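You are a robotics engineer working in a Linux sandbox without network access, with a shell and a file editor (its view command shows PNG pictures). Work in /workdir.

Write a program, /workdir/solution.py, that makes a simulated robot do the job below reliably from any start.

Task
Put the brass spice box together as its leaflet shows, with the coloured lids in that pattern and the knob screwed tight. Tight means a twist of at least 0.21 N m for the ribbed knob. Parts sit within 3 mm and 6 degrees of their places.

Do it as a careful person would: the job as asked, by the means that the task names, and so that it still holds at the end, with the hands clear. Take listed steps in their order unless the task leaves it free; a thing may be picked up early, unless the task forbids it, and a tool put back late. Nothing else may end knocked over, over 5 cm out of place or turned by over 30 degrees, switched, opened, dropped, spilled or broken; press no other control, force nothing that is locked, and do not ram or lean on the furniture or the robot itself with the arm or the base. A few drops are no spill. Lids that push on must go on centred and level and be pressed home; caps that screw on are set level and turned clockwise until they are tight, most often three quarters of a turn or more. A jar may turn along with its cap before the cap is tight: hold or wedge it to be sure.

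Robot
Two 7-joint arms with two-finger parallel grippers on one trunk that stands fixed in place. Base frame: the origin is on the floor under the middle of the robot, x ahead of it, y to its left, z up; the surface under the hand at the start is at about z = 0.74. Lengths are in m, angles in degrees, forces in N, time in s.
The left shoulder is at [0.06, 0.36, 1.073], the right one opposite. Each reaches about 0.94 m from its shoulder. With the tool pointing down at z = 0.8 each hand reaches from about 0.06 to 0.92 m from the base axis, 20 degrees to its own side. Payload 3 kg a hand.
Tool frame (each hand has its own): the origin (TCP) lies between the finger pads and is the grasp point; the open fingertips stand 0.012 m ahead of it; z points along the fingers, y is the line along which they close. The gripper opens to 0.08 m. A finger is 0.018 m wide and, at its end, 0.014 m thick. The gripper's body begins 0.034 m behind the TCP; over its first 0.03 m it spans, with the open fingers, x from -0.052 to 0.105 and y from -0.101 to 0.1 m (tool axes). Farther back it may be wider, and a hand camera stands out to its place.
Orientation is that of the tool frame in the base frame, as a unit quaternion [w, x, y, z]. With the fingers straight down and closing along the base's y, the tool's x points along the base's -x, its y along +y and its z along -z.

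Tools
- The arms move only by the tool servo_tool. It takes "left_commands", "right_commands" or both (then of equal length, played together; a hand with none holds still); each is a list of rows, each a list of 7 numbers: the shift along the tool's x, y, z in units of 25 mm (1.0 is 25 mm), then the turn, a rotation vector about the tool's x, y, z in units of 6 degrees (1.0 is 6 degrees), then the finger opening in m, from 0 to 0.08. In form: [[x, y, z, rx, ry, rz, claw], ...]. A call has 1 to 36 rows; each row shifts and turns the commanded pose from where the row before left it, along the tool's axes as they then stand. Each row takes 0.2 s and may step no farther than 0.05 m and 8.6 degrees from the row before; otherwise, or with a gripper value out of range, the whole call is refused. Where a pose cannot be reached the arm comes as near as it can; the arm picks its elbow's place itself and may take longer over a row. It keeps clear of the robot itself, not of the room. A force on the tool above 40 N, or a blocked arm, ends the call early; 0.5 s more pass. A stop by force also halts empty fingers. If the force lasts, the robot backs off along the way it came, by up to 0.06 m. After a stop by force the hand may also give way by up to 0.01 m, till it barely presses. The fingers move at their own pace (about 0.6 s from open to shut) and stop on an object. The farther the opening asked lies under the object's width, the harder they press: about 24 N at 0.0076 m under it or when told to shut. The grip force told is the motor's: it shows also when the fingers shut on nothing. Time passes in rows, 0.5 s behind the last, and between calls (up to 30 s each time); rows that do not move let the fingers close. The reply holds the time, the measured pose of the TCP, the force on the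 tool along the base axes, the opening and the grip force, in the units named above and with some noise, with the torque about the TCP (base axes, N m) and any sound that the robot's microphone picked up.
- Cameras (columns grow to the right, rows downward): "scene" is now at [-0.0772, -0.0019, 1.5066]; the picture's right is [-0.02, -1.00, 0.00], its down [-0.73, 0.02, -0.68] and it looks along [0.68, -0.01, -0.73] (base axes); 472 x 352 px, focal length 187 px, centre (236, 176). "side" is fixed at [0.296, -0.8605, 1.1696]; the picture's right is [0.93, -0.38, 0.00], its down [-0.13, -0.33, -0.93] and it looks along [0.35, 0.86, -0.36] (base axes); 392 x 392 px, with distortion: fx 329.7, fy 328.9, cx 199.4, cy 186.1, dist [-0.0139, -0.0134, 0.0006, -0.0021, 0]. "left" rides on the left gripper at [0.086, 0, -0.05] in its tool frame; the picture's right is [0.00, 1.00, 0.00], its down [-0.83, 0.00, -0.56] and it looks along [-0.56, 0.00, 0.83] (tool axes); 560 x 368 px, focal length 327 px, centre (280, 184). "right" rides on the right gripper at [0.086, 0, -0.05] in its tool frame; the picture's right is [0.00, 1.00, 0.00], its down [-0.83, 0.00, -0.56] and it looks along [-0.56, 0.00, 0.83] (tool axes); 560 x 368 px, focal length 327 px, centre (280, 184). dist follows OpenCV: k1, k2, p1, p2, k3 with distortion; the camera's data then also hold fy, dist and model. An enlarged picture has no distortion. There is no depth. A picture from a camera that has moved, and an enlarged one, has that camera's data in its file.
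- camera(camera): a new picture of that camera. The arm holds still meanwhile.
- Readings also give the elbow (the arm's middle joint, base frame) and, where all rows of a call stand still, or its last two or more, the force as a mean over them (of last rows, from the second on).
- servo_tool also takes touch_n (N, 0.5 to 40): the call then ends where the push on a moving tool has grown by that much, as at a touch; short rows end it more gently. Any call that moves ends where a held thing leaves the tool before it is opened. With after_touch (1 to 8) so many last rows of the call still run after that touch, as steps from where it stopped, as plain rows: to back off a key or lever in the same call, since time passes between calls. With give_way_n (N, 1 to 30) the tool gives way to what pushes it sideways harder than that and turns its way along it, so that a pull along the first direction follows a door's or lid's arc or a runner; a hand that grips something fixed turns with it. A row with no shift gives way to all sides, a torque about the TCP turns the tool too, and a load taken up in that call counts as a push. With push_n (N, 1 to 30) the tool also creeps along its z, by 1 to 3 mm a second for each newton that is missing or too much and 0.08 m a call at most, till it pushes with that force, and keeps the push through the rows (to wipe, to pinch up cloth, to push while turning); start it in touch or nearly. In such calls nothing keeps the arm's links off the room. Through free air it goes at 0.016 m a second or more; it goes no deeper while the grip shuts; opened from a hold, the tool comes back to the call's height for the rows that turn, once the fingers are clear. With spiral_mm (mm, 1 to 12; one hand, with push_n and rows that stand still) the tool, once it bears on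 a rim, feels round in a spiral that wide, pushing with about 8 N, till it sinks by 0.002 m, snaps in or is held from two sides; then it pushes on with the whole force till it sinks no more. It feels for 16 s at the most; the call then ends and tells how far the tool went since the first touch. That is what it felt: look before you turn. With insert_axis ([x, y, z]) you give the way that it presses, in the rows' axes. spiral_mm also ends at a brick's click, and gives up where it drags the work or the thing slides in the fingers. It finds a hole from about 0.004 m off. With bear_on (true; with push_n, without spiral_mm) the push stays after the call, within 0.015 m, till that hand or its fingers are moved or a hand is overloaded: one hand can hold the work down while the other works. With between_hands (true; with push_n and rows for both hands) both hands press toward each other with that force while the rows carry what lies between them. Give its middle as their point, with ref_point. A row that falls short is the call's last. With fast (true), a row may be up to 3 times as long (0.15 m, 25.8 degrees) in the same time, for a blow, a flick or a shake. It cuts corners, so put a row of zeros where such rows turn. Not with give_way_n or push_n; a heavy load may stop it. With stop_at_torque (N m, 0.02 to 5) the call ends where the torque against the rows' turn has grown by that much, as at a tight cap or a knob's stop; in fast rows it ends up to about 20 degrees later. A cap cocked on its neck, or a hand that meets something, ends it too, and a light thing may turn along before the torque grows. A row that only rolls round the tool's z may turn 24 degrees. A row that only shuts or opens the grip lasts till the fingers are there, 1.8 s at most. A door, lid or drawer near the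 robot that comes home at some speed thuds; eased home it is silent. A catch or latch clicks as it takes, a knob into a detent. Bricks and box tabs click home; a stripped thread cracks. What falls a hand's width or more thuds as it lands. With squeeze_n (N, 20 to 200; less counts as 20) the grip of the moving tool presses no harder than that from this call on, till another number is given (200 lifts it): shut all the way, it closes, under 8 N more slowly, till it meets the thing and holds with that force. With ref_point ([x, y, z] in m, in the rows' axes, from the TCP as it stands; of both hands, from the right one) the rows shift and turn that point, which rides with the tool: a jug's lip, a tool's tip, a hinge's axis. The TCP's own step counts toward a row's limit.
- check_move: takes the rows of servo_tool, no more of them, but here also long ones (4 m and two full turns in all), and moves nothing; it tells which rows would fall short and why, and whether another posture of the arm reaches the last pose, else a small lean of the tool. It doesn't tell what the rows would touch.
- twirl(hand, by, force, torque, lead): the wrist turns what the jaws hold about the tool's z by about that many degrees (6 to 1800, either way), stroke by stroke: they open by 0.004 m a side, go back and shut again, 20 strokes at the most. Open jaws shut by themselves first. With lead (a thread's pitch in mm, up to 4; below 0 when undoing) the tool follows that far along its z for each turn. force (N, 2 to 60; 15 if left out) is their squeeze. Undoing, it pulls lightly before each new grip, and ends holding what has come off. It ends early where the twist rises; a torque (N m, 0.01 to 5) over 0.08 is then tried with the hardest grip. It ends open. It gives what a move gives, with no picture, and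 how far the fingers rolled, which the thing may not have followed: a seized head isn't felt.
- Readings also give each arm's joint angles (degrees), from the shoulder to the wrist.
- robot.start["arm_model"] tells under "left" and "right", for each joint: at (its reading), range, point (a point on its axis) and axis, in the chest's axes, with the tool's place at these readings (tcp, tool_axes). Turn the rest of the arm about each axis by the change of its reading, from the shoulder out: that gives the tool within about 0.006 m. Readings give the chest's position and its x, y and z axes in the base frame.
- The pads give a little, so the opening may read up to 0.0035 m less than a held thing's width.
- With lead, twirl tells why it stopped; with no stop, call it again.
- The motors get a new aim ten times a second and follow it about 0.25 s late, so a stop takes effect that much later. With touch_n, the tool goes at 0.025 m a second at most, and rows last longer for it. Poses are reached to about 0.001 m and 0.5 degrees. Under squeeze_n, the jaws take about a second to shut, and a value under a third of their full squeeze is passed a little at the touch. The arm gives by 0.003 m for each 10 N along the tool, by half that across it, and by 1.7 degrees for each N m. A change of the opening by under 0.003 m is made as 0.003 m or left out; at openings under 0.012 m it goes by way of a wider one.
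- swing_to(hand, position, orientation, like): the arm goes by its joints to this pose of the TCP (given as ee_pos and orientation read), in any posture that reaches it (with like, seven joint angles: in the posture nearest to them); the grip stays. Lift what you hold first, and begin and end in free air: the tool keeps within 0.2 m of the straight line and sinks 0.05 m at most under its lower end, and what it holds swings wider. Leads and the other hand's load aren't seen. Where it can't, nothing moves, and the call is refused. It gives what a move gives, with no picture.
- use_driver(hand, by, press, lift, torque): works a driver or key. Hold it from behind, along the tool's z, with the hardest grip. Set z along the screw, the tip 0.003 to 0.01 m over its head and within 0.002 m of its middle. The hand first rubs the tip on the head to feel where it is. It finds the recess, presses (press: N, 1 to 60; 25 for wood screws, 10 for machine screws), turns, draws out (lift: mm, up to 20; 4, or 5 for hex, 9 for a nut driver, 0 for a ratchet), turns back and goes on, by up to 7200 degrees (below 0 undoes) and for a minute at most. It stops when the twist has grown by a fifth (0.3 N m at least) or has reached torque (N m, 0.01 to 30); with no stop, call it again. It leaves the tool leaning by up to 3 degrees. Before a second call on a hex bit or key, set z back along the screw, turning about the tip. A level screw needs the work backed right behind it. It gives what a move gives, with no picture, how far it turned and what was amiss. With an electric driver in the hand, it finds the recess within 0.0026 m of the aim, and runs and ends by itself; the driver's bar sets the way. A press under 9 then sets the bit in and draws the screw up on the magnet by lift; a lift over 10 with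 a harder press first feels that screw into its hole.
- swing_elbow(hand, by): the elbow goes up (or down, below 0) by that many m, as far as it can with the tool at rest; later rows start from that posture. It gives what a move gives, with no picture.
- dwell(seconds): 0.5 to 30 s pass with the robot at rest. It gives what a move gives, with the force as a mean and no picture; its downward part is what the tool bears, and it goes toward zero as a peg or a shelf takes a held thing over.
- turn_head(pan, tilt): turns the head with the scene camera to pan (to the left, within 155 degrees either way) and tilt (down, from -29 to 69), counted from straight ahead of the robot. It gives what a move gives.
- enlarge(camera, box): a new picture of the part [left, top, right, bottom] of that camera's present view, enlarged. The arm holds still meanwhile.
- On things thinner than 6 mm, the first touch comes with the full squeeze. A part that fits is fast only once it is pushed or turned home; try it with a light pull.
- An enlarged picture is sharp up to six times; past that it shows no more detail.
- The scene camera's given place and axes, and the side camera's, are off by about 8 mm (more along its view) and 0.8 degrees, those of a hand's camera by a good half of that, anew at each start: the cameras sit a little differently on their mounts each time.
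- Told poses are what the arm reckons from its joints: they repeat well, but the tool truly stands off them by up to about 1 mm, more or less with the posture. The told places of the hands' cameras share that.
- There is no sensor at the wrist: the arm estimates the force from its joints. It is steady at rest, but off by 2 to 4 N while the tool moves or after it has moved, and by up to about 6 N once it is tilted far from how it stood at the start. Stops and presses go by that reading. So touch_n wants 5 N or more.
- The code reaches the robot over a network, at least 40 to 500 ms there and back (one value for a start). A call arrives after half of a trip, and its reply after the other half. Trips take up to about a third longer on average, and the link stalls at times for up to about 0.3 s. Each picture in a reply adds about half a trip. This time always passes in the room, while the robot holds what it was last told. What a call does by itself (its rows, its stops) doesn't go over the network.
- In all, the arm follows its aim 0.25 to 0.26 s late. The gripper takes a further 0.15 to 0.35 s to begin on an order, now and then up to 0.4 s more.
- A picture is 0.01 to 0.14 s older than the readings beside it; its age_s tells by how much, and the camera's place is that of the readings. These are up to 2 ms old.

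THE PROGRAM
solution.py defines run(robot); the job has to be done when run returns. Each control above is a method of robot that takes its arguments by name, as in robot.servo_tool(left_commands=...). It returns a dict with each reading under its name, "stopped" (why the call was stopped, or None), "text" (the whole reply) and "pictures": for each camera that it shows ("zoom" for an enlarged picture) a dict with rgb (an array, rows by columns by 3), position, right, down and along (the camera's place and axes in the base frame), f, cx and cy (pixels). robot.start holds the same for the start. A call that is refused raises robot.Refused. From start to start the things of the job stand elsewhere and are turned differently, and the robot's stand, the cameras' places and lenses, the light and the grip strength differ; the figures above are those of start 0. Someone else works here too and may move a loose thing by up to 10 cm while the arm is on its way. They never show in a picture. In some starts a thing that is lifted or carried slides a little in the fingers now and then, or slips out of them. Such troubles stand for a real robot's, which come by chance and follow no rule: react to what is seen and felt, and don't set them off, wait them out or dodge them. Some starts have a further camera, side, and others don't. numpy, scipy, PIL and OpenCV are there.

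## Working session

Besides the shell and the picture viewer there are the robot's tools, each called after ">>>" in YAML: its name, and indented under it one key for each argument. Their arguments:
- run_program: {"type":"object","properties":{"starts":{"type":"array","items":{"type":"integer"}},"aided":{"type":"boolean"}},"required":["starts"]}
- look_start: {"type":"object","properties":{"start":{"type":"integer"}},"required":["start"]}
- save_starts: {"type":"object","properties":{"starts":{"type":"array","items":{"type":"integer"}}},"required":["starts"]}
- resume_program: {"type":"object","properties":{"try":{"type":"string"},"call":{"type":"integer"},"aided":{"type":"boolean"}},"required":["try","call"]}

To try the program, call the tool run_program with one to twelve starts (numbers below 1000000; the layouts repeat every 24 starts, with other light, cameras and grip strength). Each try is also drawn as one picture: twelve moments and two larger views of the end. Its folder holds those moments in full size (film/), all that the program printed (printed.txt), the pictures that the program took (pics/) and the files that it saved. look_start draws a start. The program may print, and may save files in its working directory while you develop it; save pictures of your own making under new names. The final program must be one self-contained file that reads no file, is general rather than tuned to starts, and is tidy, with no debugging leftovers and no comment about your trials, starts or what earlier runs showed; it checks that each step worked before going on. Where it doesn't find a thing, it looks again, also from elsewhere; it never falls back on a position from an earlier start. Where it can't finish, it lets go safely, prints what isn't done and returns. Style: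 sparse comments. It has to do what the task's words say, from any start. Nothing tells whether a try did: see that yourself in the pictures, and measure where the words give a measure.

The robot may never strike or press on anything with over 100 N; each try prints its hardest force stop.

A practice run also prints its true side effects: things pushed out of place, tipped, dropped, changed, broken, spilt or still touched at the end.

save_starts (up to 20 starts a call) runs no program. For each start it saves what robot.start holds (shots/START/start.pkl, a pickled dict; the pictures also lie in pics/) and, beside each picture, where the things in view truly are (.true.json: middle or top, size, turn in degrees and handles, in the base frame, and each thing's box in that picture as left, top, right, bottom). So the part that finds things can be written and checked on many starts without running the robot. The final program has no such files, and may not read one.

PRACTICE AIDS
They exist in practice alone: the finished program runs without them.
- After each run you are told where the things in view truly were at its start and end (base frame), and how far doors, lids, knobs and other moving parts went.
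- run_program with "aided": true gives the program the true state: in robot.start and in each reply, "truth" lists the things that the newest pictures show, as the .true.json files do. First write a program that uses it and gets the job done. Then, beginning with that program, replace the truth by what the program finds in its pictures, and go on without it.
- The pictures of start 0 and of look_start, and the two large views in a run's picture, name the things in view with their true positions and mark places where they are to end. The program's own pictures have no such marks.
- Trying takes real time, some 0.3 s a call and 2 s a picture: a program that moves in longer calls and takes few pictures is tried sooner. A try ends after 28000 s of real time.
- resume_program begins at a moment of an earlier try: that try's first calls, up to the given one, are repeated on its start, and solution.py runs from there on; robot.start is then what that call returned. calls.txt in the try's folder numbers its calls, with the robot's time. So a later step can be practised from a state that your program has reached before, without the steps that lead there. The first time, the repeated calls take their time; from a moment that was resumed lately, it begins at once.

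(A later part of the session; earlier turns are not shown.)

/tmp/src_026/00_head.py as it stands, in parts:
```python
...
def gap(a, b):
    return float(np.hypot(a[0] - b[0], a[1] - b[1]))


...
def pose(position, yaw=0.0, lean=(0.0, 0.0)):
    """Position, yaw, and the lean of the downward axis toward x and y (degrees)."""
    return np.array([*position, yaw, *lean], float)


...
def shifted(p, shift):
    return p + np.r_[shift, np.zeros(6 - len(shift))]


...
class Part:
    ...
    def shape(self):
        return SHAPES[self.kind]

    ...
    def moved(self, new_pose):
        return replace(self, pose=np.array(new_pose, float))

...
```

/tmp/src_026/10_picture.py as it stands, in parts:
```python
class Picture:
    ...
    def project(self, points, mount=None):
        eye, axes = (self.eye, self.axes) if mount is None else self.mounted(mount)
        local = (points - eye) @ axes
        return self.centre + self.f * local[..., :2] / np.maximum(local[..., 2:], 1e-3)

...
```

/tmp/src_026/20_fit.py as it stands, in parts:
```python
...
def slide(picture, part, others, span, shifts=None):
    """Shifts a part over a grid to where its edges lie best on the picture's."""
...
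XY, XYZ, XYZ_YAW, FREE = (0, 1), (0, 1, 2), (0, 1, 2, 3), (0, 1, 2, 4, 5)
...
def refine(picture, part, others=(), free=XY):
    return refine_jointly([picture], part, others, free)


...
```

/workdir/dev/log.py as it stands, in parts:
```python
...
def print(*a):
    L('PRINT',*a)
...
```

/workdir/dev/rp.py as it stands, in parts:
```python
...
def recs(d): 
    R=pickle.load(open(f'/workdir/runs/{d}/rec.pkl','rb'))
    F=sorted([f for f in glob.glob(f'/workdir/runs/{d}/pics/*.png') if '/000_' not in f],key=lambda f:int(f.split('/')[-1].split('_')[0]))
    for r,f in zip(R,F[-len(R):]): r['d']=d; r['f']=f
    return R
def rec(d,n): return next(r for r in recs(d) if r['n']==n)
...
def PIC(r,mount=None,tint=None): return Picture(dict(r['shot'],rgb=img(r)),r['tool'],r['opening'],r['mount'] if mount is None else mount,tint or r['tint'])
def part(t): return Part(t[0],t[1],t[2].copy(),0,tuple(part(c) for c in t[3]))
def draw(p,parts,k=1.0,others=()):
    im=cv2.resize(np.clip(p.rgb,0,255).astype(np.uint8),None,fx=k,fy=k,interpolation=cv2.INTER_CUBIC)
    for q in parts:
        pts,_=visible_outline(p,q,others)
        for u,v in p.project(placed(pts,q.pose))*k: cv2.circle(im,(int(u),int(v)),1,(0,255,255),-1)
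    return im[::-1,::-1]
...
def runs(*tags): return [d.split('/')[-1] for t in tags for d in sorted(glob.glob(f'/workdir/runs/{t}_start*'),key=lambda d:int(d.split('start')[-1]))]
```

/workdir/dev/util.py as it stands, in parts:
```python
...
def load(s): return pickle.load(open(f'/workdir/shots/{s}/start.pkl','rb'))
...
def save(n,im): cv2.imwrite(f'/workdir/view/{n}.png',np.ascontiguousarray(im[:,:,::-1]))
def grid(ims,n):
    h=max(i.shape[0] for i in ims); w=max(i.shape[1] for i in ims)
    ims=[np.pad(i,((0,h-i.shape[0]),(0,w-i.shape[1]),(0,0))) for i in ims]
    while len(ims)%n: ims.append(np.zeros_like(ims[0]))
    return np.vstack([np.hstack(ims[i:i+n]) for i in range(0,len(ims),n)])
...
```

```bash
cd /workdir; cat dev/src/65_plan.py dev/log.py dev/rp.py dev/mk.sh dev/ev.sh; ls runs | tail -40
```

```text
HOVER, LIFT, STROKE = 0.06, 0.046, 180
TILTS = (0, 8, 16, 24, -8, -16, -24, -32, -40, -46, -52, -55, -58, -61)
MOST_FORWARD, MOST_BACKWARD = 28, -50


def wide_opening(part, across=0.0):
    return part.grip_width + 0.015 + 2 * abs(across)


def release_opening(part):
    return part.grip_width + (0.004 if part.kind == "cup" else 0.009)


def drop(tilt):
    """How far the fingers reach below the TCP."""
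    return unit(abs(tilt)) @ (FINGERTIP, 0.009)


def grasp_pose(part, yaw, tilt=0, aside=0.0, across=0.0):
    """The fingers close along a level line; a tilted hand takes the part with the low corner of its pads."""
    p = pose((0, 0, 0), yaw, tilt * unit(yaw))
    axes = tool_axes(p)
    contact = axes @ [aside + 0.006 * np.clip(-4 * axes[2, 0], -1, 1), across, FINGERTIP]
    return shifted(p, part.pose[:3] + [-contact[0], -contact[1], part.shape.grip_height + drop(tilt)])


def approach(grasp):
    return backed(grasp, HOVER), grasp, raised(grasp, LIFT)


def holds_on(part):
    """Ways to hold a fallen part: the width, the point between the pads, and whether they close along its axis."""
    shape = part.shape
    if part.kind in ("lid", "cover") and part.lean < 50:
        yield shape.grip_width, part.on_axis(shape.grip_height + 0.004) + [0, 0, 0.008], False
    if part.kind != "cover":
        yield 2 * shape.radius, part.on_axis(shape.waist), False
        yield shape.height, part.middle, True
    if part.kind == "lid" and 60 < part.lean < 120:
        yield 0.009, part.on_axis(0.0045) + [0, 0, shape.radius], True


def righted(part, grasp):
    """The part and the tool after the hand has tilted as far as it can to turn the part upright."""
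    yaw = grasp[3]
    tilt = np.clip(grasp[4:] @ unit(yaw) - part.leaning(yaw), MOST_BACKWARD, MOST_FORWARD)
    tool = pose(grasp[:3], yaw, tilt * unit(yaw))
    return Grip(part, grasp).part_at(tool), tool


def ranked(poses, rooms, ample, costs):
    """The poses that touch nothing, those with more room and less cost first."""
    merits = np.minimum(rooms, ample) * 1000 - costs
    return [poses[index] for index in np.argsort(-merits) if rooms[index] > 0.001]


@dataclass
class Plan:
    arm: Arm
    part: Part
    grasps: list
    receivers: tuple = ()
    across: float = 0.0


class Planner:
    def __init__(self, bench, arms):
        self.bench, self.arms = bench, arms

    def room(self, arm, points, poses, things):
        """For each pose, how far the hand's points and the forearm stay from the things and the table.

        The forearm hangs lower when the hand leans toward the arm's own side.
        """
        dips = [0.14 * max(tool_axes(p)[:2, 2] @ unit(arm.bearing(p) + 90 * arm.sign), 0) for p in poses]
        wrists = np.array([raised(arm.wrist(p), -dip) for p, dip in zip(poses, dips)]).reshape(-1, 6)
        return np.min([clearance(points, poses, things, self.bench.boards), wrists[:, 2] - 0.05 - TABLE,
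                       clearance(FOREARM, wrists, things, ())], 0)

    def way_in(self, arm, opening, poses, things):
        hand = hand_points(opening)
        above = [clearance(hand, [backed(p, back) for p in poses], things, self.bench.boards) for back in (0.025, HOVER)]
        return np.min([self.room(arm, hand, poses, things), *above], 0)

    def grasps(self, arm, part, tilts=(0,), aside=0.0, across=0.0, things=None):
        """A tilted hand reaches farther, and the arm's model errs on the safe side for it."""
        poses = [grasp_pose(part, yaw, tilt, aside, across)
                 for tilt in tilts for yaw in arm.yaws(part.pose, 7.5 - abs(tilt) / 12)]
        poses = [p for p in poses if arm.reaches(p, 0.01 - 0.0003 * np.hypot(*p[4:]))]
        things = self.bench.things(part) if things is None else things
        blind = clearance(SIGHT_LINE, poses, things, ()) < 0.003
        costs = [0.12 * np.hypot(*p[4:]) + 0.01 * abs(arm.roll(p) + 30) + 300 * max(0.012 - arm.slack(p), 0) for p in poses]
        return ranked(poses, self.way_in(arm, wide_opening(part, across), poses, things), 0.01, 6 * blind + costs)

    def rightings(self, arm, part, centre, endwise, opening):
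        """Grasps on a fallen part; those that can turn it nearest to upright come first."""
        poses, costs = [], []
        for yaw in arm.yaws(part.pose, 6):
            askew = abs(np.degrees(np.arcsin(abs(turn_of(part.pose)[:2, 2] @ unit(yaw + 90)))) - 90 * endwise)
            for tilt, rise in itertools.product((MOST_FORWARD, 14, 0, -16, -32, -42, MOST_BACKWARD), (0, 0.004, 0.008)):
                z = max(centre[2] + rise, part.lowest + drop(tilt) + 0.002)
                grasp = pose([*centre[:2], z], yaw, tilt * unit(yaw))
                if askew < 14 and arm.reaches(grasp):
                    poses.append(grasp)
                    costs.append(0.15 * righted(part, grasp)[0].lean + 0.03 * abs(tilt) + 0.2 * askew + 400 * rise
                                 + 0.01 * abs(arm.roll(grasp) + 45))
        things = [thing for thing in self.bench.things() if not is_shadow(thing, part)]
        return ranked(poses, self.way_in(arm, opening, poses, things), 0.007, costs)

    def fittings(self, arm, step, grip):
        """Poses of the tool that set a held part in its place."""
        foot = self.bench.tin.holding(step).pose[:3]
        poses = [grip.tool_for(foot, yaw) for yaw in arm.yaws(foot, 5)]
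        poses = [p for p in poses if arm.reaches(p) and (step.kind != "knob" or arm.reaches(turned(p, -STROKE)))]
        rooms = self.bench.room(hand_points(release_opening(step)), poses)
        midway = -STROKE / 2 if step.kind == "knob" else 0
        return ranked(poses, rooms, 0.005, [0.004 * abs(arm.roll(turned(p, midway)) + 45) for p in poses])

    def best_aside(self, arm, step):
        """How far off the middle of the pads to hold a part, so that the fingers fit beside its place; or None."""
        best, most = None, 0.0
        for aside in (0.0, 0.004, -0.004) if step.kind == "cup" else (0.0,):
            poses = self.fittings(arm, step, Grip(step, grasp_pose(step, 0, 0, aside)))[:1]
            room = min(self.bench.room(hand_points(release_opening(step)), poses).max(initial=0), 0.004)
            if room > most + 0.0005:
                best, most = aside, room
        return best

    def plans(self, step):
        """Ways to go on: fit a part directly, or else bring one nearer, or else clear what is in its way.

        A part at the edge of reach is taken off the middle, so that one finger draws it in as the jaws close.
        """
        parts = [part for part in self.bench.loose if alike(part, step)]
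        asides = {arm: aside for arm in self.arms if (aside := self.best_aside(arm, step)) is not None}
        if not parts or not asides:
            raise Mishap(f"no {step} is in reach of its place" if parts else f"no {step} is to be seen")
        pairs = sorted(itertools.product(self.arms, parts), key=lambda pair: gap(pair[0].shoulder, pair[1].xy))
        for arm, part in pairs:
            if arm in asides:
                yield Plan(arm, part, self.grasps(arm, part, aside=asides[arm]))
        spare = (0.08 - wide_opening(step)) / 2
        for across, (arm, part) in itertools.product(spare * np.array([0, 0.5, -0.5, 1, -1]), pairs):
            yield Plan(arm, part, self.grasps(arm, part, TILTS, across=across), tuple(asides), across)
        for arm, part in pairs:
            fixed = [thing for thing in self.bench.things(part) if thing not in self.bench.loose]
            for grasp in self.grasps(arm, part, TILTS, things=fixed)[:1]:
                for other in self.bench.loose:
                    if other is not part and self.way_in(arm, wide_opening(part), [grasp], [other]) < 0.004:
                        yield Plan(arm, other, self.grasps(arm, other, TILTS), tuple(self.arms))

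    def free_spots(self, arm, grip, tool, receivers):
        """Poses of the tool that set a held part down, well apart from other things and near enough for a receiver."""
        start = grip.part_at(tool).xy
        feet = box_corners(np.arange(0.36, 0.72, 0.02), np.arange(-0.4, 0.41, 0.02), [TABLE])
        radius, things = grip.part.shape.radius, self.bench.things()
        footprint = disc(radius + 0.025, 0)
        for foot in sorted(feet, key=lambda foot: gap(foot, start) + 6 * self.bench.off_ground(foot, radius)):
            wanted = gap(foot, grip.part.xy) > 0.07 and any(gap(foot, other.shoulder) < 0.75 for other in receivers)
            if wanted and self.bench.room(footprint, [pose(foot + [0, 0, 0.004])]) > 0.002:
                poses = [grip.tool_for(foot, tool[3] + turn) for turn in sorted(range(-180, 181, 20), key=abs)]
                poses = [p for p in poses if arm.reaches(p)]
                poses = list(itertools.compress(poses, self.way_in(arm, wide_opening(grip.part), poses, things) > 0.005))
                yield from poses[:1]
                yield from [p for p in poses if arm.wrist(p)[2] > arm.wrist(poses[0])[2] + 0.06][:1]

    def routes(self, arm, goal):
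        """Clear ways from the hand's pose to the goal, the low and direct ones first."""
        start, points, things = arm.pose, arm.points(), self.bench.things()
        needed = min(0.01, *(self.room(arm, points, [start, goal], things) - 0.002))
        rises, plumbs = (0, 0.015, 0.03, 0.05, 0.08, 0.14), (0, 0.01) if np.abs([start[4:], goal[4:]]).max() > 30 else (0,)
        for pull, rise, plumb in sorted(itertools.product((0, 0.08, 0.18), rises, plumbs), key=sum):
            level = min(start[2], goal[2]) + rise
            ends = [raised(p, max(level - p[2], 0)) for p in (start, goal)]
            inner = [shifted(p, -unit(arm.bearing(p)) * np.clip(gap(p, arm.shoulder) - 0.55, 0, pull)) for p in ends]
            if plumb:
                inner = [pose(p[:3], p[3]) for p in inner]
                if not all(map(arm.reaches, inner)):
                    continue
            via = [start, ends[0], *inner, ends[1], goal]
            via = [p for before, p in zip(via, via[1:]) if not np.allclose(before, p)] or [goal]
            if self.room(arm, points, path_through([start, *via], 0.012, 6), things).min() > needed:
                yield via




# ---------------- development logging ----------------
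import pickle, time, traceback, builtins
_f=open('log.txt','w'); _rec=[]; _S={'n':0,'truth':{},'clock':0,'mis':0}
def L(*a): _f.write(f"[{_S['n']} {_S['clock']:.0f}s] "+' '.join(map(str,a))+'\n'); _f.flush()
def print(*a):
    L('PRINT',*a)
def r4(p): return '('+' '.join(f'{v:.4f}' for v in p[:3])+' '+' '.join(f'{v:.1f}' for v in p[3:])+')'
def tr(part):
    key={'cup':'spice cup','lid':part.colour+' cup lid','stud':'cover'}.get(part.kind,part.kind)
    c=[t for t in _S['truth'] if key in t['name'] and (part.kind!='cup' or 'lid' not in t['name'])]
    if not c: return ''
    t=min(c,key=lambda t:gap(t['centre'],part.xy)); e=(part.xy-t['centre'][:2])*1000
    return f"T[err {e[0]:.1f} {e[1]:.1f} dz {(part.pose[2]-t['foot_top_z'][0])*1000:.1f} tilt {t['tilt']}]"
_call=Arm.call
def call(self,name,**kw):
    _S['n']+=1; r=_call(self,name,**kw); _S['clock']=r.get('clock',_S['clock'])
    if name=='camera':
        _S['truth']=r.get('truth') or []
        sh={k:v for k,v in r['pictures'][self.side].items() if k!='rgb'}
        _rec.append(dict(n=_S['n'],side=self.side,shot=sh,tool=self.pose,opening=self.read('opening'),mount=self.mount,tint=self.tint,truth=_S['truth'],fits=[])); _S['pic']=_rec[-1]
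    elif name=='check_move':
        if 'fall short' in r['text']: L('  check:',r['text'][:200])
    else:
        o={k:v for k,v in kw.items() if 'commands' not in k and k!='insert_axis'}
        if r['stopped'] or o or _S.get('v'): L('   ',self.side[0],o,r4(self.pose),'F',self.read('wrist_force'),'tz',self.read('wrist_torque')[2],'op',self.read('opening'),'|',str(r['stopped'])[:90])
    return r
Arm.call=call
def _plain(p): return (p.kind,p.colour,p.pose.copy(),[_plain(c) for c in p.contents])
_locate=locate
def locate(picture,part,others,span,free=None):
    if part.kind=='rim': return _locate(picture,part,others,span)
    s=_locate(picture,part,others,span); _S['pic']['fits'].append((_plain(part),[_plain(o) for o in others if o.kind!='post'],span,free,_plain(s),s.score))
    lk=f"like {likeness(picture,s.kind,s.colour,s.pose[None,:3])[0][0]:.2f}" if s.kind!='stud' else ''
    L('  locate',s,r4(s.pose),'moved',np.round((s.pose-part.pose)[:3]*1000,1),f'score {s.score:.2f}',lk,tr(s)); return s
_fit_held=fit_held
def fit_held(picture,part):
    s=_fit_held(picture,part); _S['pic']['fits'].append((_plain(part),[],0,'held',_plain(s),s.score))
    L('  held',s,'d',np.round((s.pose-part.pose)[:3]@tool_axes(picture.tool)*1000,1),np.round((s.pose-part.pose)[4:],1),f'score {s.score:.2f}',tr(s)); return s
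def wrap_(cls,name,before=None,after=None):
    f=getattr(cls,name)
    def g(self,*a,**k):
        if before: L(before(self,*a))
        r=f(self,*a,**k)
        if after: L(after(self,r,*a))
        return r
    setattr(cls,name,g)
wrap_(Job,'pick',lambda s,p:f"PICK {p.arm.side} {p.part} {r4(p.part.pose)} n{len(p.grasps)} {r4(p.grasps[0])} room {s.bench.room(hand_points(wide_opening(p.part,p.across)),p.grasps[:1],p.part)[0]*1000:.0f} {'stage %.3f'%p.across if p.receivers else ''}")
wrap_(Job,'set_down',lambda s,a,r:'SETDOWN')
wrap_(Job,'insert',None,lambda s,r,a,st:f"IN {st} {r4(r)} off {np.round((a.pose-r)[:3]*1000,1)} room {s.bench.room(hand_points(release_opening(st)),[r])[0]*1000:.1f}")
wrap_(Job,'calibrate',None,lambda s,r,a,v:f"CAL {a.side} {np.round(a.mount[:3]*1000,1)} {np.round(np.degrees(a.mount[3:]),2)} {r4(s.bench.tin.pose)} {s.bench.tin.score:.2f} {tr(s.bench.tin)}")
wrap_(Job,'survey',None,lambda s,r:f"SURVEY posts {len(s.bench.clutter)} boards {[(b.right.round(2).tolist(),b.left.round(2).tolist()) for b in s.bench.boards]} "+'; '.join(f"{p} {p.xy.round(3)} {p.score:.2f}" for p in s.bench.loose)+f" MISSING {Counter(map(str,s.bench.todo))-Counter(map(str,s.bench.loose))}")
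_ff=find_fallen
def find_fallen(pictures,missing,spots,known):
    t=time.process_time(); q=_ff(pictures,missing,spots,known)
    T=min(_S['truth'] or [dict(centre=q.middle,name='',tilt=0)],key=lambda t:np.linalg.norm(q.middle-t['centre']))
    _S['pic']['fallen']=(_plain(missing),len(pictures),spots.mean(0),np.ptp(spots,axis=0),[_plain(k) for k in known],_plain(q),q.score)
    L(f"FALLEN {missing} n{len(pictures)} at {spots.mean(0).round(3)} -> {r4(q.pose)} lean {q.lean:.0f} score {q.score:.2f} cpu {time.process_time()-t:.0f} T[{T['name']} {T['tilt']} {np.round((q.middle-T['centre'])*1000)}]"); return q
wrap_(Job,'take_fallen',lambda s,a,p,g:f"RIGHT {a.side} w{p.grip_width} {r4(g)} resid {righted(p,g)[0].lean:.0f}")
wrap_(Job,'retrieve',None,lambda s,r,m:f"RETRIEVED {m} {r}")
_screw=Job.stroke
def screw(self,*a):
    _S['v']=1
    try: return _screw(self,*a)
    finally: _S['v']=0
Job.stroke=screw
MISHAP_LIMIT=10
def run(robot):
    job=Job(robot); t0=time.process_time()
    for f in (job.work,job.finish):
        try: f()
        except Exception: L(traceback.format_exc())
    L('END todo',[str(s) for s in job.bench.todo] if job.bench.steps and job.bench.tin else None,'tight',job.tight,'cpu',round(time.process_time()-t0))
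    pickle.dump(_rec,open('rec.pkl','wb'))
from util import *
import time,sys
exec(''.join(open(f).read() for f in sorted(glob.glob('/workdir/dev/src/*.py'))))
def recs(d): 
    R=pickle.load(open(f'/workdir/runs/{d}/rec.pkl','rb'))
    F=sorted([f for f in glob.glob(f'/workdir/runs/{d}/pics/*.png') if '/000_' not in f],key=lambda f:int(f.split('/')[-1].split('_')[0]))
    for r,f in zip(R,F[-len(R):]): r['d']=d; r['f']=f
    return R
def rec(d,n): return next(r for r in recs(d) if r['n']==n)
def img(r): return cv2.imread(r['f'])[:,:,::-1]
def PIC(r,mount=None,tint=None): return Picture(dict(r['shot'],rgb=img(r)),r['tool'],r['opening'],r['mount'] if mount is None else mount,tint or r['tint'])
def part(t): return Part(t[0],t[1],t[2].copy(),0,tuple(part(c) for c in t[3]))
def draw(p,parts,k=1.0,others=()):
    im=cv2.resize(np.clip(p.rgb,0,255).astype(np.uint8),None,fx=k,fy=k,interpolation=cv2.INTER_CUBIC)
    for q in parts:
        pts,_=visible_outline(p,q,others)
        for u,v in p.project(placed(pts,q.pose))*k: cv2.circle(im,(int(u),int(v)),1,(0,255,255),-1)
    return im[::-1,::-1]
def show(r,k=1.0): return draw(PIC(r),[part(f[4]) for f in r['fits']],k)
def runs(*tags): return [d.split('/')[-1] for t in tags for d in sorted(glob.glob(f'/workdir/runs/{t}_start*'),key=lambda d:int(d.split('start')[-1]))]
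#!/bin/bash
# usage: mk.sh extra-files...   (builds solution.py)
cd /workdir/dev; cat src/*.py "$@" > ../solution.py; python -c "import ast;ast.parse(open('../solution.py').read())"
#!/bin/bash
for d in "$@"; do echo "== $d"; grep -h "PRINT\|FALLEN\|RIGHT\|RETRIEVED\|Error\|END\|MISSING Counter({" /workdir/runs/$d/log.txt | sed -e 's/SURVEY.*MISSING Counter/MISS/; s/PRINT Looking again, as //; s/ [0-9]*s\]/]/; s/FALLEN/F/; s/-> (\([^ ]*\) \([^ ]*\) \([^ ]*\) [^)]*)/-> \1 \2 \3/' | cut -c1-${W:-150} | awk '{k=$0; sub(/^\[[0-9]*\] /,"",k); if(k==p){n++} else {if(n)print "   x" n; n=0; print}; p=k}' | head -${N:-40}; done
021_start21
021_start5
022_start1
022_start12
022_start3
022_start7
023_start1
023_start12
023_start3
024_start1
024_start12
024_start2
024_start3
025_start1
025_start12
025_start2
026_start48
026_start49
026_start50
026_start51
026_start52
026_start53
026_start54
026_start58
026_start64
026_start67
026_start68
026_start69
027_start48
027_start53
027_start55
027_start56
027_start59
027_start61
027_start62
027_start63
027_start65
027_start66
027_start70
027_start71
```

```bash
cd /workdir; sed -n 100,125p runs/027_start48/log.txt | cut -c1-220; echo; sed -n 200,232p runs/027_start48/log.txt | cut -c1-220; cat dev/util.py | head -40
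```

```text
[270 357s]   locate red lid (0.3962 -0.3021 0.7395 0.0 0.0 0.0) moved [-2.9 -2.8  2.6] score 0.84 like 0.90 T[err 0.2 -1.1 dz -0.5 tilt 0]
[270 357s]   held red lid d [-0.5  0.2  0.2] [0.6 1. ] score 0.86 T[err 0.5 -0.7 dz -0.7 tilt 0]
[274 361s]   held red lid d [ 0.   0.4 -0. ] [-1.5 -0.8] score 0.76 T[err 0.1 -0.2 dz -0.5 tilt 0]
[274 361s]   locate tin (0.4856 -0.0007 0.7394 -105.4 0.0 0.0) moved [ 0.7 -0.9 -0.6] score 0.62 like 0.73 T[err 0.6 0.3 dz -0.6 tilt 0]
[276 365s]     r {'touch_n': 7} (0.4716 -0.0508 0.7945 82.8 0.1 -0.2) F [1.4, 0.4, 2.8] tz 0.04 op 0.0116 | stopped in row 7 (right hand): the force on the tool changed by as much as was asked; the 
[277 366s]     r {'touch_n': 10} (0.4717 -0.0507 0.7944 82.8 0.1 -0.2) F [0.2, -0.9, 10.0] tz 0.04 op 0.0116 | None
[277 366s] IN red lid (0.4711 -0.0510 0.7940 82.8 0.0 -0.2) off [0.6 0.3 0.4] room 4.0
[280 370s]   locate red lid (0.4710 -0.0553 0.7729 0.0 0.0 0.0) moved [ 0.2 -0.3  1.5] score 0.71 like 0.93 T[err 0.0 -1.3 dz 0.9 tilt 0]
[280 370s] PICK right green lid (0.7660 -0.3490 0.7400 0.0 0.0 0.0) n21 (0.7660 -0.3490 0.7640 31.9 0.0 0.0) room 15 
[284 375s]   locate green lid (0.7671 -0.3477 0.7367 0.0 0.0 0.0) moved [ 1.1  1.3 -3.3] score 0.60 like 0.97 T[err 2.1 1.3 dz -3.3 tilt 0]
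[288 379s]   locate green lid (0.7694 -0.3469 0.7358 0.0 0.0 0.0) moved [ 2.3  0.8 -0.9] score 0.55 like 0.88 T[err 4.4 2.1 dz -4.2 tilt 0]
[292 384s]     r {'touch_n': 7} (0.7693 -0.3469 0.7624 31.8 -0.0 0.1) F [2.4, 1.7, 1.4] tz -0.04 op 0.0275 | stopped in row 5 (right hand): the force on the tool changed by as much as was asked; the 
[294 385s]   locate green lid (0.7719 -0.3468 0.7351 0.0 0.0 0.0) moved [ 2.5 -0.  -0.7] score 0.46 like 0.87 T[err 5.9 2.2 dz -4.9 tilt 1]
[294 385s]   held green lid d [ 4.1  0.6 -3.6] [-0.8  2.6] score 0.73 T[err -0.4 0.6 dz -0.7 tilt 1]
[298 390s]   held green lid d [ 0.1 -0.5  0.1] [ 2.2 -1.9] score 0.77 T[err 0.6 -0.0 dz -0.9 tilt 1]
[298 390s]   locate tin (0.4854 -0.0010 0.7395 -105.4 0.0 0.0) moved [-0.2 -0.3 -0.5] score 0.58 like 0.59 T[err 0.4 -0.0 dz -0.5 tilt 0]
[302 396s]     r {'touch_n': 7} (0.5246 -0.0417 0.8002 80.3 0.0 0.2) F [0.6, 1.9, 1.0] tz 0.01 op 0.0116 | stopped in row 7 (right hand): the force on the tool changed by as much as was asked; the 
[303 397s]     r {'touch_n': 10} (0.5250 -0.0409 0.7998 80.3 0.2 -0.1) F [1.1, 2.8, 0.6] tz 0.03 op 0.0116 | stopped in row 3 (right hand): the force on the tool changed by as much as was asked; the 
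[303 397s] IN green lid (0.5242 -0.0407 0.7983 80.5 -0.1 0.0) off [ 0.8 -0.2  1.5] room 8.2
[306 400s]   locate green lid (0.5249 -0.0408 0.7728 0.0 0.0 0.0) moved [ 0.7 -0.2  1.2] score 0.43 like 0.80 T[err 0.9 1.2 dz 3.8 tilt 13]
[306 400s] PICK right blue lid (0.7180 -0.2590 0.7400 0.0 0.0 0.0) n39 (0.7180 -0.2590 0.7640 39.7 0.0 0.0) room 30 
[310 404s]   locate blue lid (0.7171 -0.2591 0.7397 0.0 0.0 0.0) moved [-0.9 -0.1 -0.3] score 0.86 like 0.94 T[err 0.1 -0.1 dz -0.3 tilt 0]
[313 407s]   locate blue lid (0.7172 -0.2596 0.7396 0.0 0.0 0.0) moved [ 0.1 -0.5 -0. ] score 0.84 like 0.75 T[err 0.2 -0.6 dz -0.4 tilt 0]
[317 412s]     r {'touch_n': 7} (0.7178 -0.2600 0.7636 39.7 -0.0 -0.0) F [1.1, -0.3, 0.1] tz -0.1 op 0.0278 | None
[319 414s]   locate blue lid (0.7177 -0.2596 0.7394 0.0 0.0 0.0) moved [ 0.1  0.5 -0.3] score 0.79 like 0.86 T[err -0.3 0.4 dz -0.6 tilt 1]
[319 414s]   held blue lid d [-0.6  0.5  0.3] [-0.2  2.3] score 0.80 T[err -0.1 1.2 dz -0.9 tilt 1]

[483 615s] IN blue lid (0.4307 -0.0153 0.7955 88.8 -0.4 -0.0) off [ 0.6  0.6 -0.9] room 5.4
[486 618s]   locate blue lid (0.4312 -0.0150 0.7719 0.0 0.0 0.0) moved [0.3 0.4 0.5] score 0.86 like 0.89 T[err 0.2 -1.0 dz -0.1 tilt 0]
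[496 631s]   locate tin (0.4855 -0.0003 0.7409 -105.5 0.0 0.0) moved [-0.1  0.6  0.9] score 0.68 like 0.64 T[err 0.5 0.7 dz 0.9 tilt 0]
[496 631s]   locate tin (0.4851 -0.0006 0.7406 -105.6 0.0 0.0) moved [-0.4  0.3  0.6] score 0.64 like 0.65 T[err 0.1 0.4 dz 0.6 tilt 0]
[496 631s]   locate tin (0.4854 -0.0005 0.7400 -105.6 0.0 0.0) moved [-0.1  0.4 -0. ] score 0.60 like 0.69 T[err 0.4 0.5 dz -0.0 tilt 0]
[496 631s]   locate white lid (0.4854 -0.0001 0.7733 -105.5 0.0 0.0) moved [-0.1  0.2  0.5] score 1.00 like 1.00 T[err -0.6 0.9 dz 1.3 tilt 0]
[496 631s]   locate red lid (0.4724 -0.0546 0.7695 -105.5 0.0 0.0) moved [ 1.9 -0.4 -3.3] score 0.77 like 0.98 T[err 1.4 -0.6 dz -2.5 tilt 0]
[496 631s]   locate green lid (0.5274 -0.0422 0.7710 -105.5 0.0 0.0) moved [ 2.7 -2.  -1.8] score 0.41 like 0.91 T[err 3.4 -0.2 dz 2.0 tilt 13]
[496 631s]   locate green lid (0.5245 -0.0407 0.7720 -105.6 0.0 0.0) moved [ 0.2 -0.1 -0.6] score 0.56 like 0.85 T[err 0.5 1.3 dz 3.0 tilt 13]
[496 631s]   locate blue lid (0.5396 0.0137 0.7737 -105.5 0.0 0.0) moved [-0.  -0.   0.9] score 0.90 like 0.96 T[err -0.4 0.7 dz 1.7 tilt 0]
[496 631s]   locate red lid (0.5000 0.0539 0.7718 -105.5 0.0 0.0) moved [-0.4  0.2 -1. ] score 0.75 like 0.89 T[err 0.0 0.9 dz -0.2 tilt 0]
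[496 631s]   locate green lid (0.4469 0.0395 0.7710 -105.5 0.0 0.0) moved [ 0.7 -0.1 -1.9] score 0.88 like 0.91 T[err -0.1 0.5 dz -1.0 tilt 0]
[496 631s]   locate blue lid (0.4307 -0.0140 0.7734 -105.5 0.0 0.0) moved [-0.6  0.3  0.5] score 0.87 like 0.92 T[err -0.3 0.0 dz 1.4 tilt 0]
[496 631s] PICK left cover (0.5980 0.2540 0.7400 0.0 0.0 0.0) n39 (0.5980 0.2540 0.7925 -40.1 0.0 0.0) room 30 
[502 643s]   locate cover (0.5968 0.2522 0.7400 0.0 0.0 0.0) moved [-1.2 -1.8 -0. ] score 0.73 like 0.70 T[err -1.2 1.2 dz -0.0 tilt 0]
[506 647s]   locate cover (0.5969 0.2524 0.7399 0.0 0.0 0.0) moved [ 0.1  0.1 -0.1] score 0.65 like 0.69 T[err -1.1 1.4 dz -0.1 tilt 0]
[510 653s]     l {'touch_n': 7} (0.5969 0.2523 0.7921 -40.1 -0.1 0.0) F [1.2, -0.5, 2.6] tz -0.05 op 0.0371 | None
[512 654s]   locate cover (0.5967 0.2523 0.7395 0.0 0.0 0.0) moved [-0.3 -0.2 -0.4] score 0.61 like 0.94 T[err -1.3 1.3 dz -0.5 tilt 0]
[512 654s]   held cover d [-0.1  0.1  0.1] [ 0.2 -0.2] score 0.62 T[err -1.1 1.3 dz -0.6 tilt 0]
[513 656s]     l {} (0.5972 0.2521 0.8383 -40.1 -0.1 0.0) F [0.8, 0.3, 0.3] tz -0.05 op 0.0 | stopped in row 4 (left hand): the held thing left the tool; the commanded pose is now the 
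[513 656s] PRINT Looking again, as the cover slipped out of the fingers.
[536 679s]   locate tin (0.4843 -0.0011 0.7414 -105.3 0.0 0.0) moved [-1.2 -0.2  1.4] score 0.65 like 0.67 T[err -0.7 -0.1 dz 1.4 tilt 0]
[536 679s] SURVEY posts 222 boards [([0.81, -0.21], [0.83, 0.21]), ([0.82, -0.87], [0.81, -0.55])] cover [0.598 0.254] 0.92; knob [0.748 0.179] 0.98; orange washer [0.769 0.269] 0.80 MISSING Counter()
[547 694s]   locate tin (0.4848 -0.0002 0.7401 -105.5 0.0 0.0) moved [0.5 0.9 0.1] score 0.65 like 0.63 T[err -0.2 0.8 dz 0.1 tilt 0]
[547 694s]   locate tin (0.4852 -0.0006 0.7400 -105.6 0.0 0.0) moved [0.9 0.5 0. ] score 0.63 like 0.67 T[err 0.2 0.4 dz 0.0 tilt 0]
[547 694s]   locate tin (0.4853 0.0001 0.7392 -105.5 0.0 0.0) moved [ 1.   1.1 -0.8] score 0.63 like 0.68 T[err 0.3 1.1 dz -0.8 tilt 0]
[547 694s]   locate white lid (0.4845 0.0000 0.7729 -105.5 0.0 0.0) moved [-0.3  0.2  0.9] score 0.99 like 0.99 T[err -1.5 1.0 dz 0.9 tilt 0]
[547 694s]   locate red lid (0.4709 -0.0534 0.7706 -105.5 0.0 0.0) moved [ 1.1  0.8 -1.4] score 0.84 like 0.95 T[err -0.1 0.6 dz -1.4 tilt 0]
[547 694s]   locate green lid (0.5263 -0.0420 0.7707 -105.5 0.0 0.0) moved [ 2.2 -1.8 -1.4] score 0.53 like 0.91 T[err 2.3 0.0 dz 1.7 tilt 13]
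[547 694s]   locate blue lid (0.5397 0.0137 0.7722 -105.5 0.0 0.0) moved [ 0.7 -0.1  0.1] score 0.85 like 0.97 T[err -0.3 0.7 dz 0.2 tilt 0]
[547 694s]   locate red lid (0.4986 0.0539 0.7722 -105.5 0.0 0.0) moved [-1.2  0.1  0.2] score 0.72 like 0.92 T[err -1.4 0.9 dz 0.2 tilt 0]
[547 694s]   locate green lid (0.4465 0.0396 0.7700 -105.5 0.0 0.0) moved [ 0.9 -0.2 -2.1] score 0.88 like 0.92 T[err -0.5 0.6 dz -2.0 tilt 0]
[547 694s]   locate blue lid (0.4300 -0.0138 0.7729 -105.5 0.0 0.0) moved [-0.6  0.4  0.8] score 0.90 like 0.93 T[err -1.0 0.2 dz 0.9 tilt 0]
import pickle, numpy as np, cv2, json
def load(s): return pickle.load(open(f'/workdir/shots/{s}/start.pkl','rb'))
def truth(s):
    seen={}
    for c in load(s)['pictures']:
        for t in json.load(open(f'/workdir/shots/{s}/pics/000_{c}.true.json'))['things']:
            seen[(t['name'],tuple(t['centre']))]=t
    return list(seen.values())
def proj(p,X):
    d=np.asarray(X,float)-p['position']; z=d@p['along']
    return np.stack([p['cx']+p['f']*(d@p['right'])/z,p['cy']+p['f']*(d@p['down'])/z],-1)
def ray(p,u,v):
    return p['along']+(u-p['cx'])/p['f']*p['right']+(v-p['cy'])/p['f']*p['down']
def onz(p,u,v,z):
    r=ray(p,u,v); return p['position']+r*(z-p['position'][2])/r[2]
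def ortho(p,z,x0,x1,y0,y1,res):
    xs=np.arange(x1,x0,-res); ys=np.arange(y1,y0,-res)
    X=np.stack([*np.meshgrid(xs,ys,indexing='ij'),np.full((len(xs),len(ys)),z)],-1)
    uv=proj(p,X).astype(np.float32)-0.5
    return cv2.remap(p['rgb'],uv[...,0],uv[...,1],cv2.INTER_CUBIC)
def save(n,im): cv2.imwrite(f'/workdir/view/{n}.png',np.ascontiguousarray(im[:,:,::-1]))
def grid(ims,n):
    h=max(i.shape[0] for i in ims); w=max(i.shape[1] for i in ims)
    ims=[np.pad(i,((0,h-i.shape[0]),(0,w-i.shape[1]),(0,0))) for i in ims]
    while len(ims)%n: ims.append(np.zeros_like(ims[0]))
    return np.vstack([np.hstack(ims[i:i+n]) for i in range(0,len(ims),n)])
import glob
SETS={int(d.split('start')[-1]):d for d in sorted(glob.glob('/workdir/runs/00[67]_start*'))}
def pic(s,n): return pickle.load(open(f'{SETS[s]}/{n}.pkl','rb'))
```

```bash
cd /workdir/dev; cat > t_ck.py <<'E'
from rp import *
ims=[]
for n in (284,288,294,306):
    r=rec('027_start48',n); p=PIC(r); q=part(r['fits'][0][4])
    im=draw(p,[q],3)[::-1,::-1]; c=(p.project(q.middle)*3).astype(int)
    x0=int(np.clip(c[0]-240,0,im.shape[1]-480)); y0=int(np.clip(c[1]-200,0,im.shape[0]-400))
    ims.append(im[y0:y0+400,x0:x0+480][::-1,::-1])
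save('a',grid(ims,2))
E
python t_ck.py
```

```text
(no output)
```

View /workdir/view/a.png

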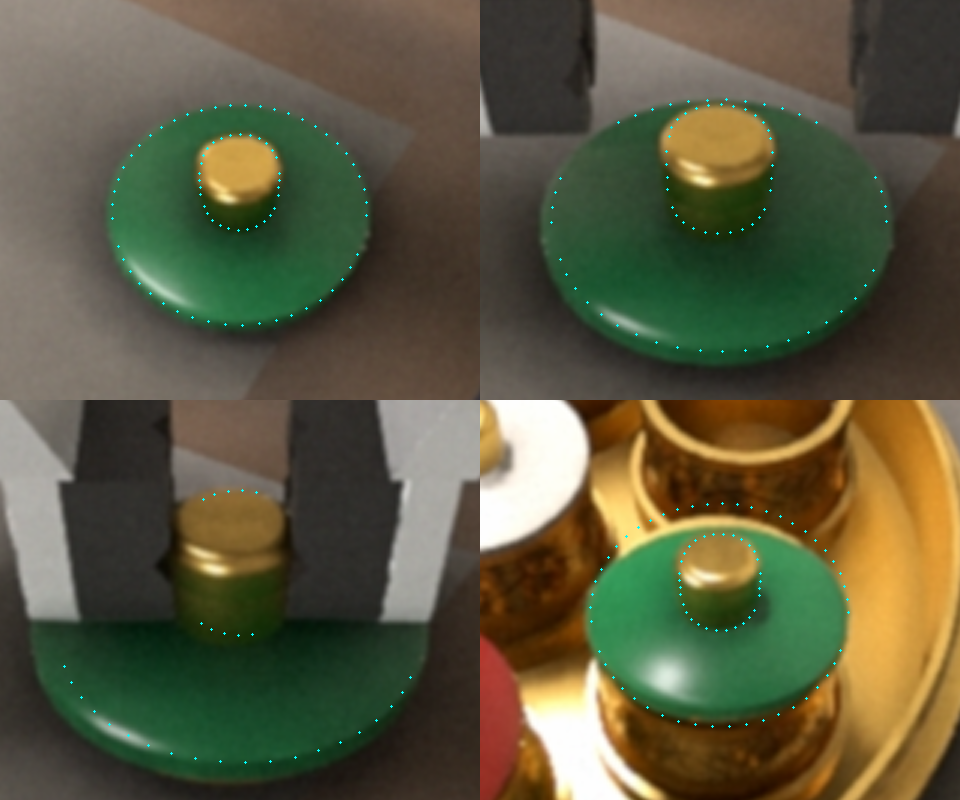

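```bash
cd /workdir/dev; cat > t_loc.py <<'E'
from rp import *
import pickle,sys
from multiprocessing import Pool
def tru(r,q):
    key={'cup':'spice cup','lid':q.colour+' cup lid','stud':'cover'}.get(q.kind,q.kind)
    c=[t for t in r['truth'] if key in t['name'] and (q.kind!='cup' or 'lid' not in t['name'])]
    if not c: return None
    t=min(c,key=lambda t:gap(t['centre'],q.xy))
    return np.r_[t['centre'][:2],t['foot_top_z'][0]],t['tilt']
def job(d):
    out=[]
    for r in recs(d):
        fits=[f for f in r['fits'] if f[3]!='held' and f[0][0] in('lid','cup','cover','washer','knob')]
        if not fits: continue
        p=PIC(r)
        for f in fits:
            q=part(f[0]); oth=[part(o) for o in f[1]]
            if q.lean>1: continue
            s0=slide(p,q,oth,f[2])
            ray=s0.middle-p.eye; dist=np.linalg.norm(ray)
            res={}
            for k in (0,-0.04,0.04,-0.08,0.08):
                s=s0.moved(shifted(s0.pose,ray*k))
                s=refine(p,refine(p,s,oth,XYZ),oth,XYZ)
                res[k]=(s.pose[:3].copy(),s.score)
            fr=refine(p,refine(p,s0.moved(pose(res[0][0])),oth,FREE),oth,FREE)
            out.append(dict(d=d,n=r['n'],kind=q.kind,colour=q.colour,start=q.pose[:3].copy(),span=f[2],res=res,T=tru(r,q),dist=dist,opening=r['opening'],free=(fr.pose.copy(),fr.score)))
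    return out
if __name__=='__main__':
    with Pool(2) as P: R=sum(P.map(job,runs('026','027'),1),[])
    pickle.dump(R,open('/tmp/loc.pkl','wb')); print(len(R))
E
time timeout 560 python t_loc.py
```

```text
2029
real	3m12.968s
user	6m13.300s
sys	0m1.817s
```

```bash
cd /workdir/dev; cat > t_loc2.py <<'E'
import pickle,numpy as np
R=pickle.load(open('/tmp/loc.pkl','rb'))
def pick(r,ks,b):
    return max(((r['res'][k][0],r['res'][k][1]) + (r['res'][k][1]+b*(k==0),) for k in ks),key=lambda t:t[2])
for kind in ('cup','lid','cover'):
  for intin in (False,True):
    S=[r for r in R if r['kind']==kind and r['T'] is not None and r['T'][1]<4 and (r['start'][2]>0.7425)==intin and np.hypot(*(r['start'][:2]-r['T'][0][:2]))<0.012 and abs(r['start'][2]-r['T'][0][2])<0.01]
    if not S: continue
    print(kind,'in tin' if intin else 'table',len(S))
    for ks,b in (((0,),0),((0,-0.04),0.0),((0,-0.04),0.05),((0,-0.04,0.04),0.0),((0,-0.04,0.04),0.05),((0,-0.08,0.08),0.05),((0,-0.04,0.04,-0.08,0.08),0.05)):
        P=[pick(r,ks,b) for r in S]
        e=np.array([p[0]-r['T'][0] for p,r in zip(P,S)])*1000; sc=np.array([p[1] for p in P])
        xy=np.hypot(e[:,0],e[:,1])
        print(f"  {str(ks):32} {b} xy {np.percentile(xy,[50,95,99,100]).round(1)} z {np.percentile(e[:,2],[0,1,5,50,95,99,100]).round(1)} score {np.percentile(sc,[0,1,5,50]).round(2)}")
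E
python t_loc2.py
```

```text
cup table 551
  (0,)                             0 xy [0.6 1.6 2.1 2.5] z [-3.2 -1.5 -1.  -0.4  0.2  0.6  1.3] score [0.65 0.69 0.74 0.83]
  (0, -0.04)                       0.0 xy [0.7 1.6 2.1 2.5] z [-3.2 -1.5 -1.  -0.4  0.2  0.6  1.3] score [0.65 0.69 0.74 0.83]
  (0, -0.04)                       0.05 xy [0.6 1.6 2.1 2.5] z [-3.2 -1.5 -1.  -0.4  0.2  0.6  1.3] score [0.65 0.69 0.74 0.83]
  (0, -0.04, 0.04)                 0.0 xy [0.6 1.6 2.1 2.5] z [-3.3 -1.5 -1.  -0.4  0.2  0.6  1.3] score [0.65 0.7  0.74 0.84]
  (0, -0.04, 0.04)                 0.05 xy [0.6 1.6 2.1 2.5] z [-3.2 -1.5 -1.  -0.4  0.2  0.6  1.3] score [0.65 0.69 0.74 0.83]
  (0, -0.08, 0.08)                 0.05 xy [0.6 1.6 2.1 2.5] z [-3.2 -1.5 -1.  -0.4  0.2  0.6  1.3] score [0.65 0.69 0.74 0.83]
  (0, -0.04, 0.04, -0.08, 0.08)    0.05 xy [0.6 1.6 2.1 2.5] z [-3.2 -1.5 -1.  -0.4  0.2  0.6  1.3] score [0.65 0.69 0.74 0.83]
cup in tin 168
  (0,)                             0 xy [0.6 1.3 1.6 2.2] z [-2.  -1.2 -0.9 -0.2  0.3  0.7  1.7] score [0.69 0.7  0.73 0.85]
  (0, -0.04)                       0.0 xy [0.6 1.3 1.6 2.2] z [-2.  -1.2 -0.9 -0.2  0.3  0.7  1.7] score [0.7  0.7  0.73 0.85]
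  (0, -0.04)                       0.05 xy [0.6 1.3 1.6 2.2] z [-2.  -1.2 -0.9 -0.2  0.3  0.7  1.7] score [0.69 0.7  0.73 0.85]
  (0, -0.04, 0.04)                 0.0 xy [0.6 1.3 1.7 2.2] z [-2.  -1.1 -0.9 -0.2  0.3  0.7  1.7] score [0.7  0.71 0.74 0.86]
  (0, -0.04, 0.04)                 0.05 xy [0.6 1.3 1.6 2.2] z [-2.  -1.2 -0.9 -0.2  0.3  0.7  1.7] score [0.69 0.7  0.73 0.85]
  (0, -0.08, 0.08)                 0.05 xy [0.6 1.3 1.6 2.2] z [-2.  -1.2 -0.9 -0.2  0.3  0.7  1.7] score [0.69 0.7  0.73 0.85]
  (0, -0.04, 0.04, -0.08, 0.08)    0.05 xy [0.6 1.3 1.6 2.2] z [-2.  -1.2 -0.9 -0.2  0.3  0.7  1.7] score [0.69 0.7  0.73 0.85]
lid table 567
  (0,)                             0 xy [0.7 1.8 2.6 6.3] z [-4.9 -3.2 -1.2 -0.4  0.7  1.5  4.3] score [0.46 0.53 0.66 0.83]
  (0, -0.04)                       0.0 xy [0.7 1.7 2.2 2.7] z [-3.6 -2.8 -1.2 -0.4  0.7  1.7  4.3] score [0.47 0.56 0.69 0.84]
  (0, -0.04)                       0.05 xy [0.7 1.7 2.2 2.7] z [-3.6 -2.8 -1.2 -0.4  0.7  1.7  4.3] score [0.47 0.56 0.68 0.83]
  (0, -0.04, 0.04)                 0.0 xy [0.7 1.7 2.3 2.8] z [-3.5 -3.1 -1.2 -0.4  0.6  1.7  4.3] score [0.48 0.56 0.69 0.84]
  (0, -0.04, 0.04)                 0.05 xy [0.7 1.7 2.2 2.7] z [-3.6 -2.8 -1.2 -0.4  0.7  1.7  4.3] score [0.47 0.56 0.68 0.83]
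  (0, -0.08, 0.08)                 0.05 xy [0.7 1.7 2.3 6.5] z [-5.  -3.  -1.2 -0.4  0.6  1.5  4.3] score [0.47 0.56 0.67 0.83]
  (0, -0.04, 0.04, -0.08, 0.08)    0.05 xy [0.7 1.7 2.3 6.5] z [-5.  -3.  -1.2 -0.4  0.7  1.7  4.3] score [0.47 0.56 0.68 0.83]
lid in tin 317
  (0,)                             0 xy [1.  2.2 2.9 4.9] z [-6.4 -3.8 -2.2  0.3  1.7  2.4  2.8] score [0.59 0.68 0.72 0.86]
  (0, -0.04)                       0.0 xy [1.  2.2 2.8 4.9] z [-6.3 -3.8 -2.2  0.3  1.7  2.4  2.8] score [0.66 0.71 0.75 0.87]
  (0, -0.04)                       0.05 xy [1.  2.2 2.8 4.9] z [-6.3 -3.7 -2.2  0.3  1.6  2.4  2.8] score [0.66 0.69 0.75 0.86]
  (0, -0.04, 0.04)                 0.0 xy [1.2 5.8 7.8 8.4] z [-13.4 -11.7 -10.2   0.    1.5   2.4   3.2] score [0.66 0.72 0.78 0.89]
  (0, -0.04, 0.04)                 0.05 xy [1.1 5.3 7.8 8.4] z [-13.4 -11.7  -9.7   0.1   1.5   2.5   3.2] score [0.66 0.72 0.77 0.88]
  (0, -0.08, 0.08)                 0.05 xy [0.9 2.4 4.9 7.1] z [-9.9 -7.3 -3.   0.3  1.7  2.4  2.8] score [0.59 0.68 0.73 0.86]
  (0, -0.04, 0.04, -0.08, 0.08)    0.05 xy [1.1 5.7 7.8 8.4] z [-13.4 -11.7  -9.9   0.1   1.5   2.5   3.2] score [0.66 0.72 0.77 0.88]
cover table 69
  (0,)                             0 xy [1.1 1.9 2.  2.1] z [-1.4 -1.3 -1.1 -0.3  0.2  1.1  1.3] score [0.55 0.57 0.62 0.72]
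  (0, -0.04)                       0.0 xy [1.1 1.9 2.  2.1] z [-1.4 -1.3 -1.1 -0.3  0.2  1.5  1.6] score [0.55 0.58 0.62 0.72]
  (0, -0.04)                       0.05 xy [1.1 1.9 2.  2.1] z [-1.4 -1.3 -1.1 -0.3  0.2  1.4  1.5] score [0.55 0.57 0.62 0.72]
  (0, -0.04, 0.04)                 0.0 xy [1.1 1.9 2.  2.1] z [-1.4 -1.3 -1.1 -0.3  0.2  1.5  1.6] score [0.56 0.58 0.62 0.72]
  (0, -0.04, 0.04)                 0.05 xy [1.1 1.9 2.  2.1] z [-1.4 -1.3 -1.1 -0.3  0.2  1.4  1.5] score [0.55 0.57 0.62 0.72]
  (0, -0.08, 0.08)                 0.05 xy [1.1 1.9 2.  2.1] z [-1.4 -1.3 -1.1 -0.3  0.2  1.1  1.3] score [0.55 0.57 0.62 0.72]
  (0, -0.04, 0.04, -0.08, 0.08)    0.05 xy [1.1 1.9 2.  2.1] z [-1.4 -1.3 -1.1 -0.3  0.2  1.4  1.5] score [0.55 0.57 0.62 0.72]
cover in tin 111
  (0,)                             0 xy [0.9 2.  2.3 2.7] z [-1.2 -1.1 -1.  -0.1  0.3  1.7  1.7] score [0.6  0.6  0.66 0.75]
  (0, -0.04)                       0.0 xy [0.9 2.  2.3 2.7] z [-1.2 -1.1 -1.  -0.1  0.3  1.7  1.7] score [0.6  0.6  0.66 0.75]
  (0, -0.04)                       0.05 xy [0.9 2.  2.3 2.7] z [-1.2 -1.1 -1.  -0.1  0.3  1.7  1.7] score [0.6  0.6  0.66 0.75]
  (0, -0.04, 0.04)                 0.0 xy [0.9 2.  2.3 2.7] z [-1.2 -1.1 -1.  -0.1  0.3  1.7  1.7] score [0.6  0.6  0.66 0.75]
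  (0, -0.04, 0.04)                 0.05 xy [0.9 2.  2.3 2.7] z [-1.2 -1.1 -1.  -0.1  0.3  1.7  1.7] score [0.6  0.6  0.66 0.75]
  (0, -0.08, 0.08)                 0.05 xy [0.9 2.  2.3 2.7] z [-1.2 -1.1 -1.  -0.1  0.3  1.7  1.7] score [0.6  0.6  0.66 0.75]
  (0, -0.04, 0.04, -0.08, 0.08)    0.05 xy [0.9 2.  2.3 2.7] z [-1.2 -1.1 -1.  -0.1  0.3  1.7  1.7] score [0.6  0.6  0.66 0.75]
```

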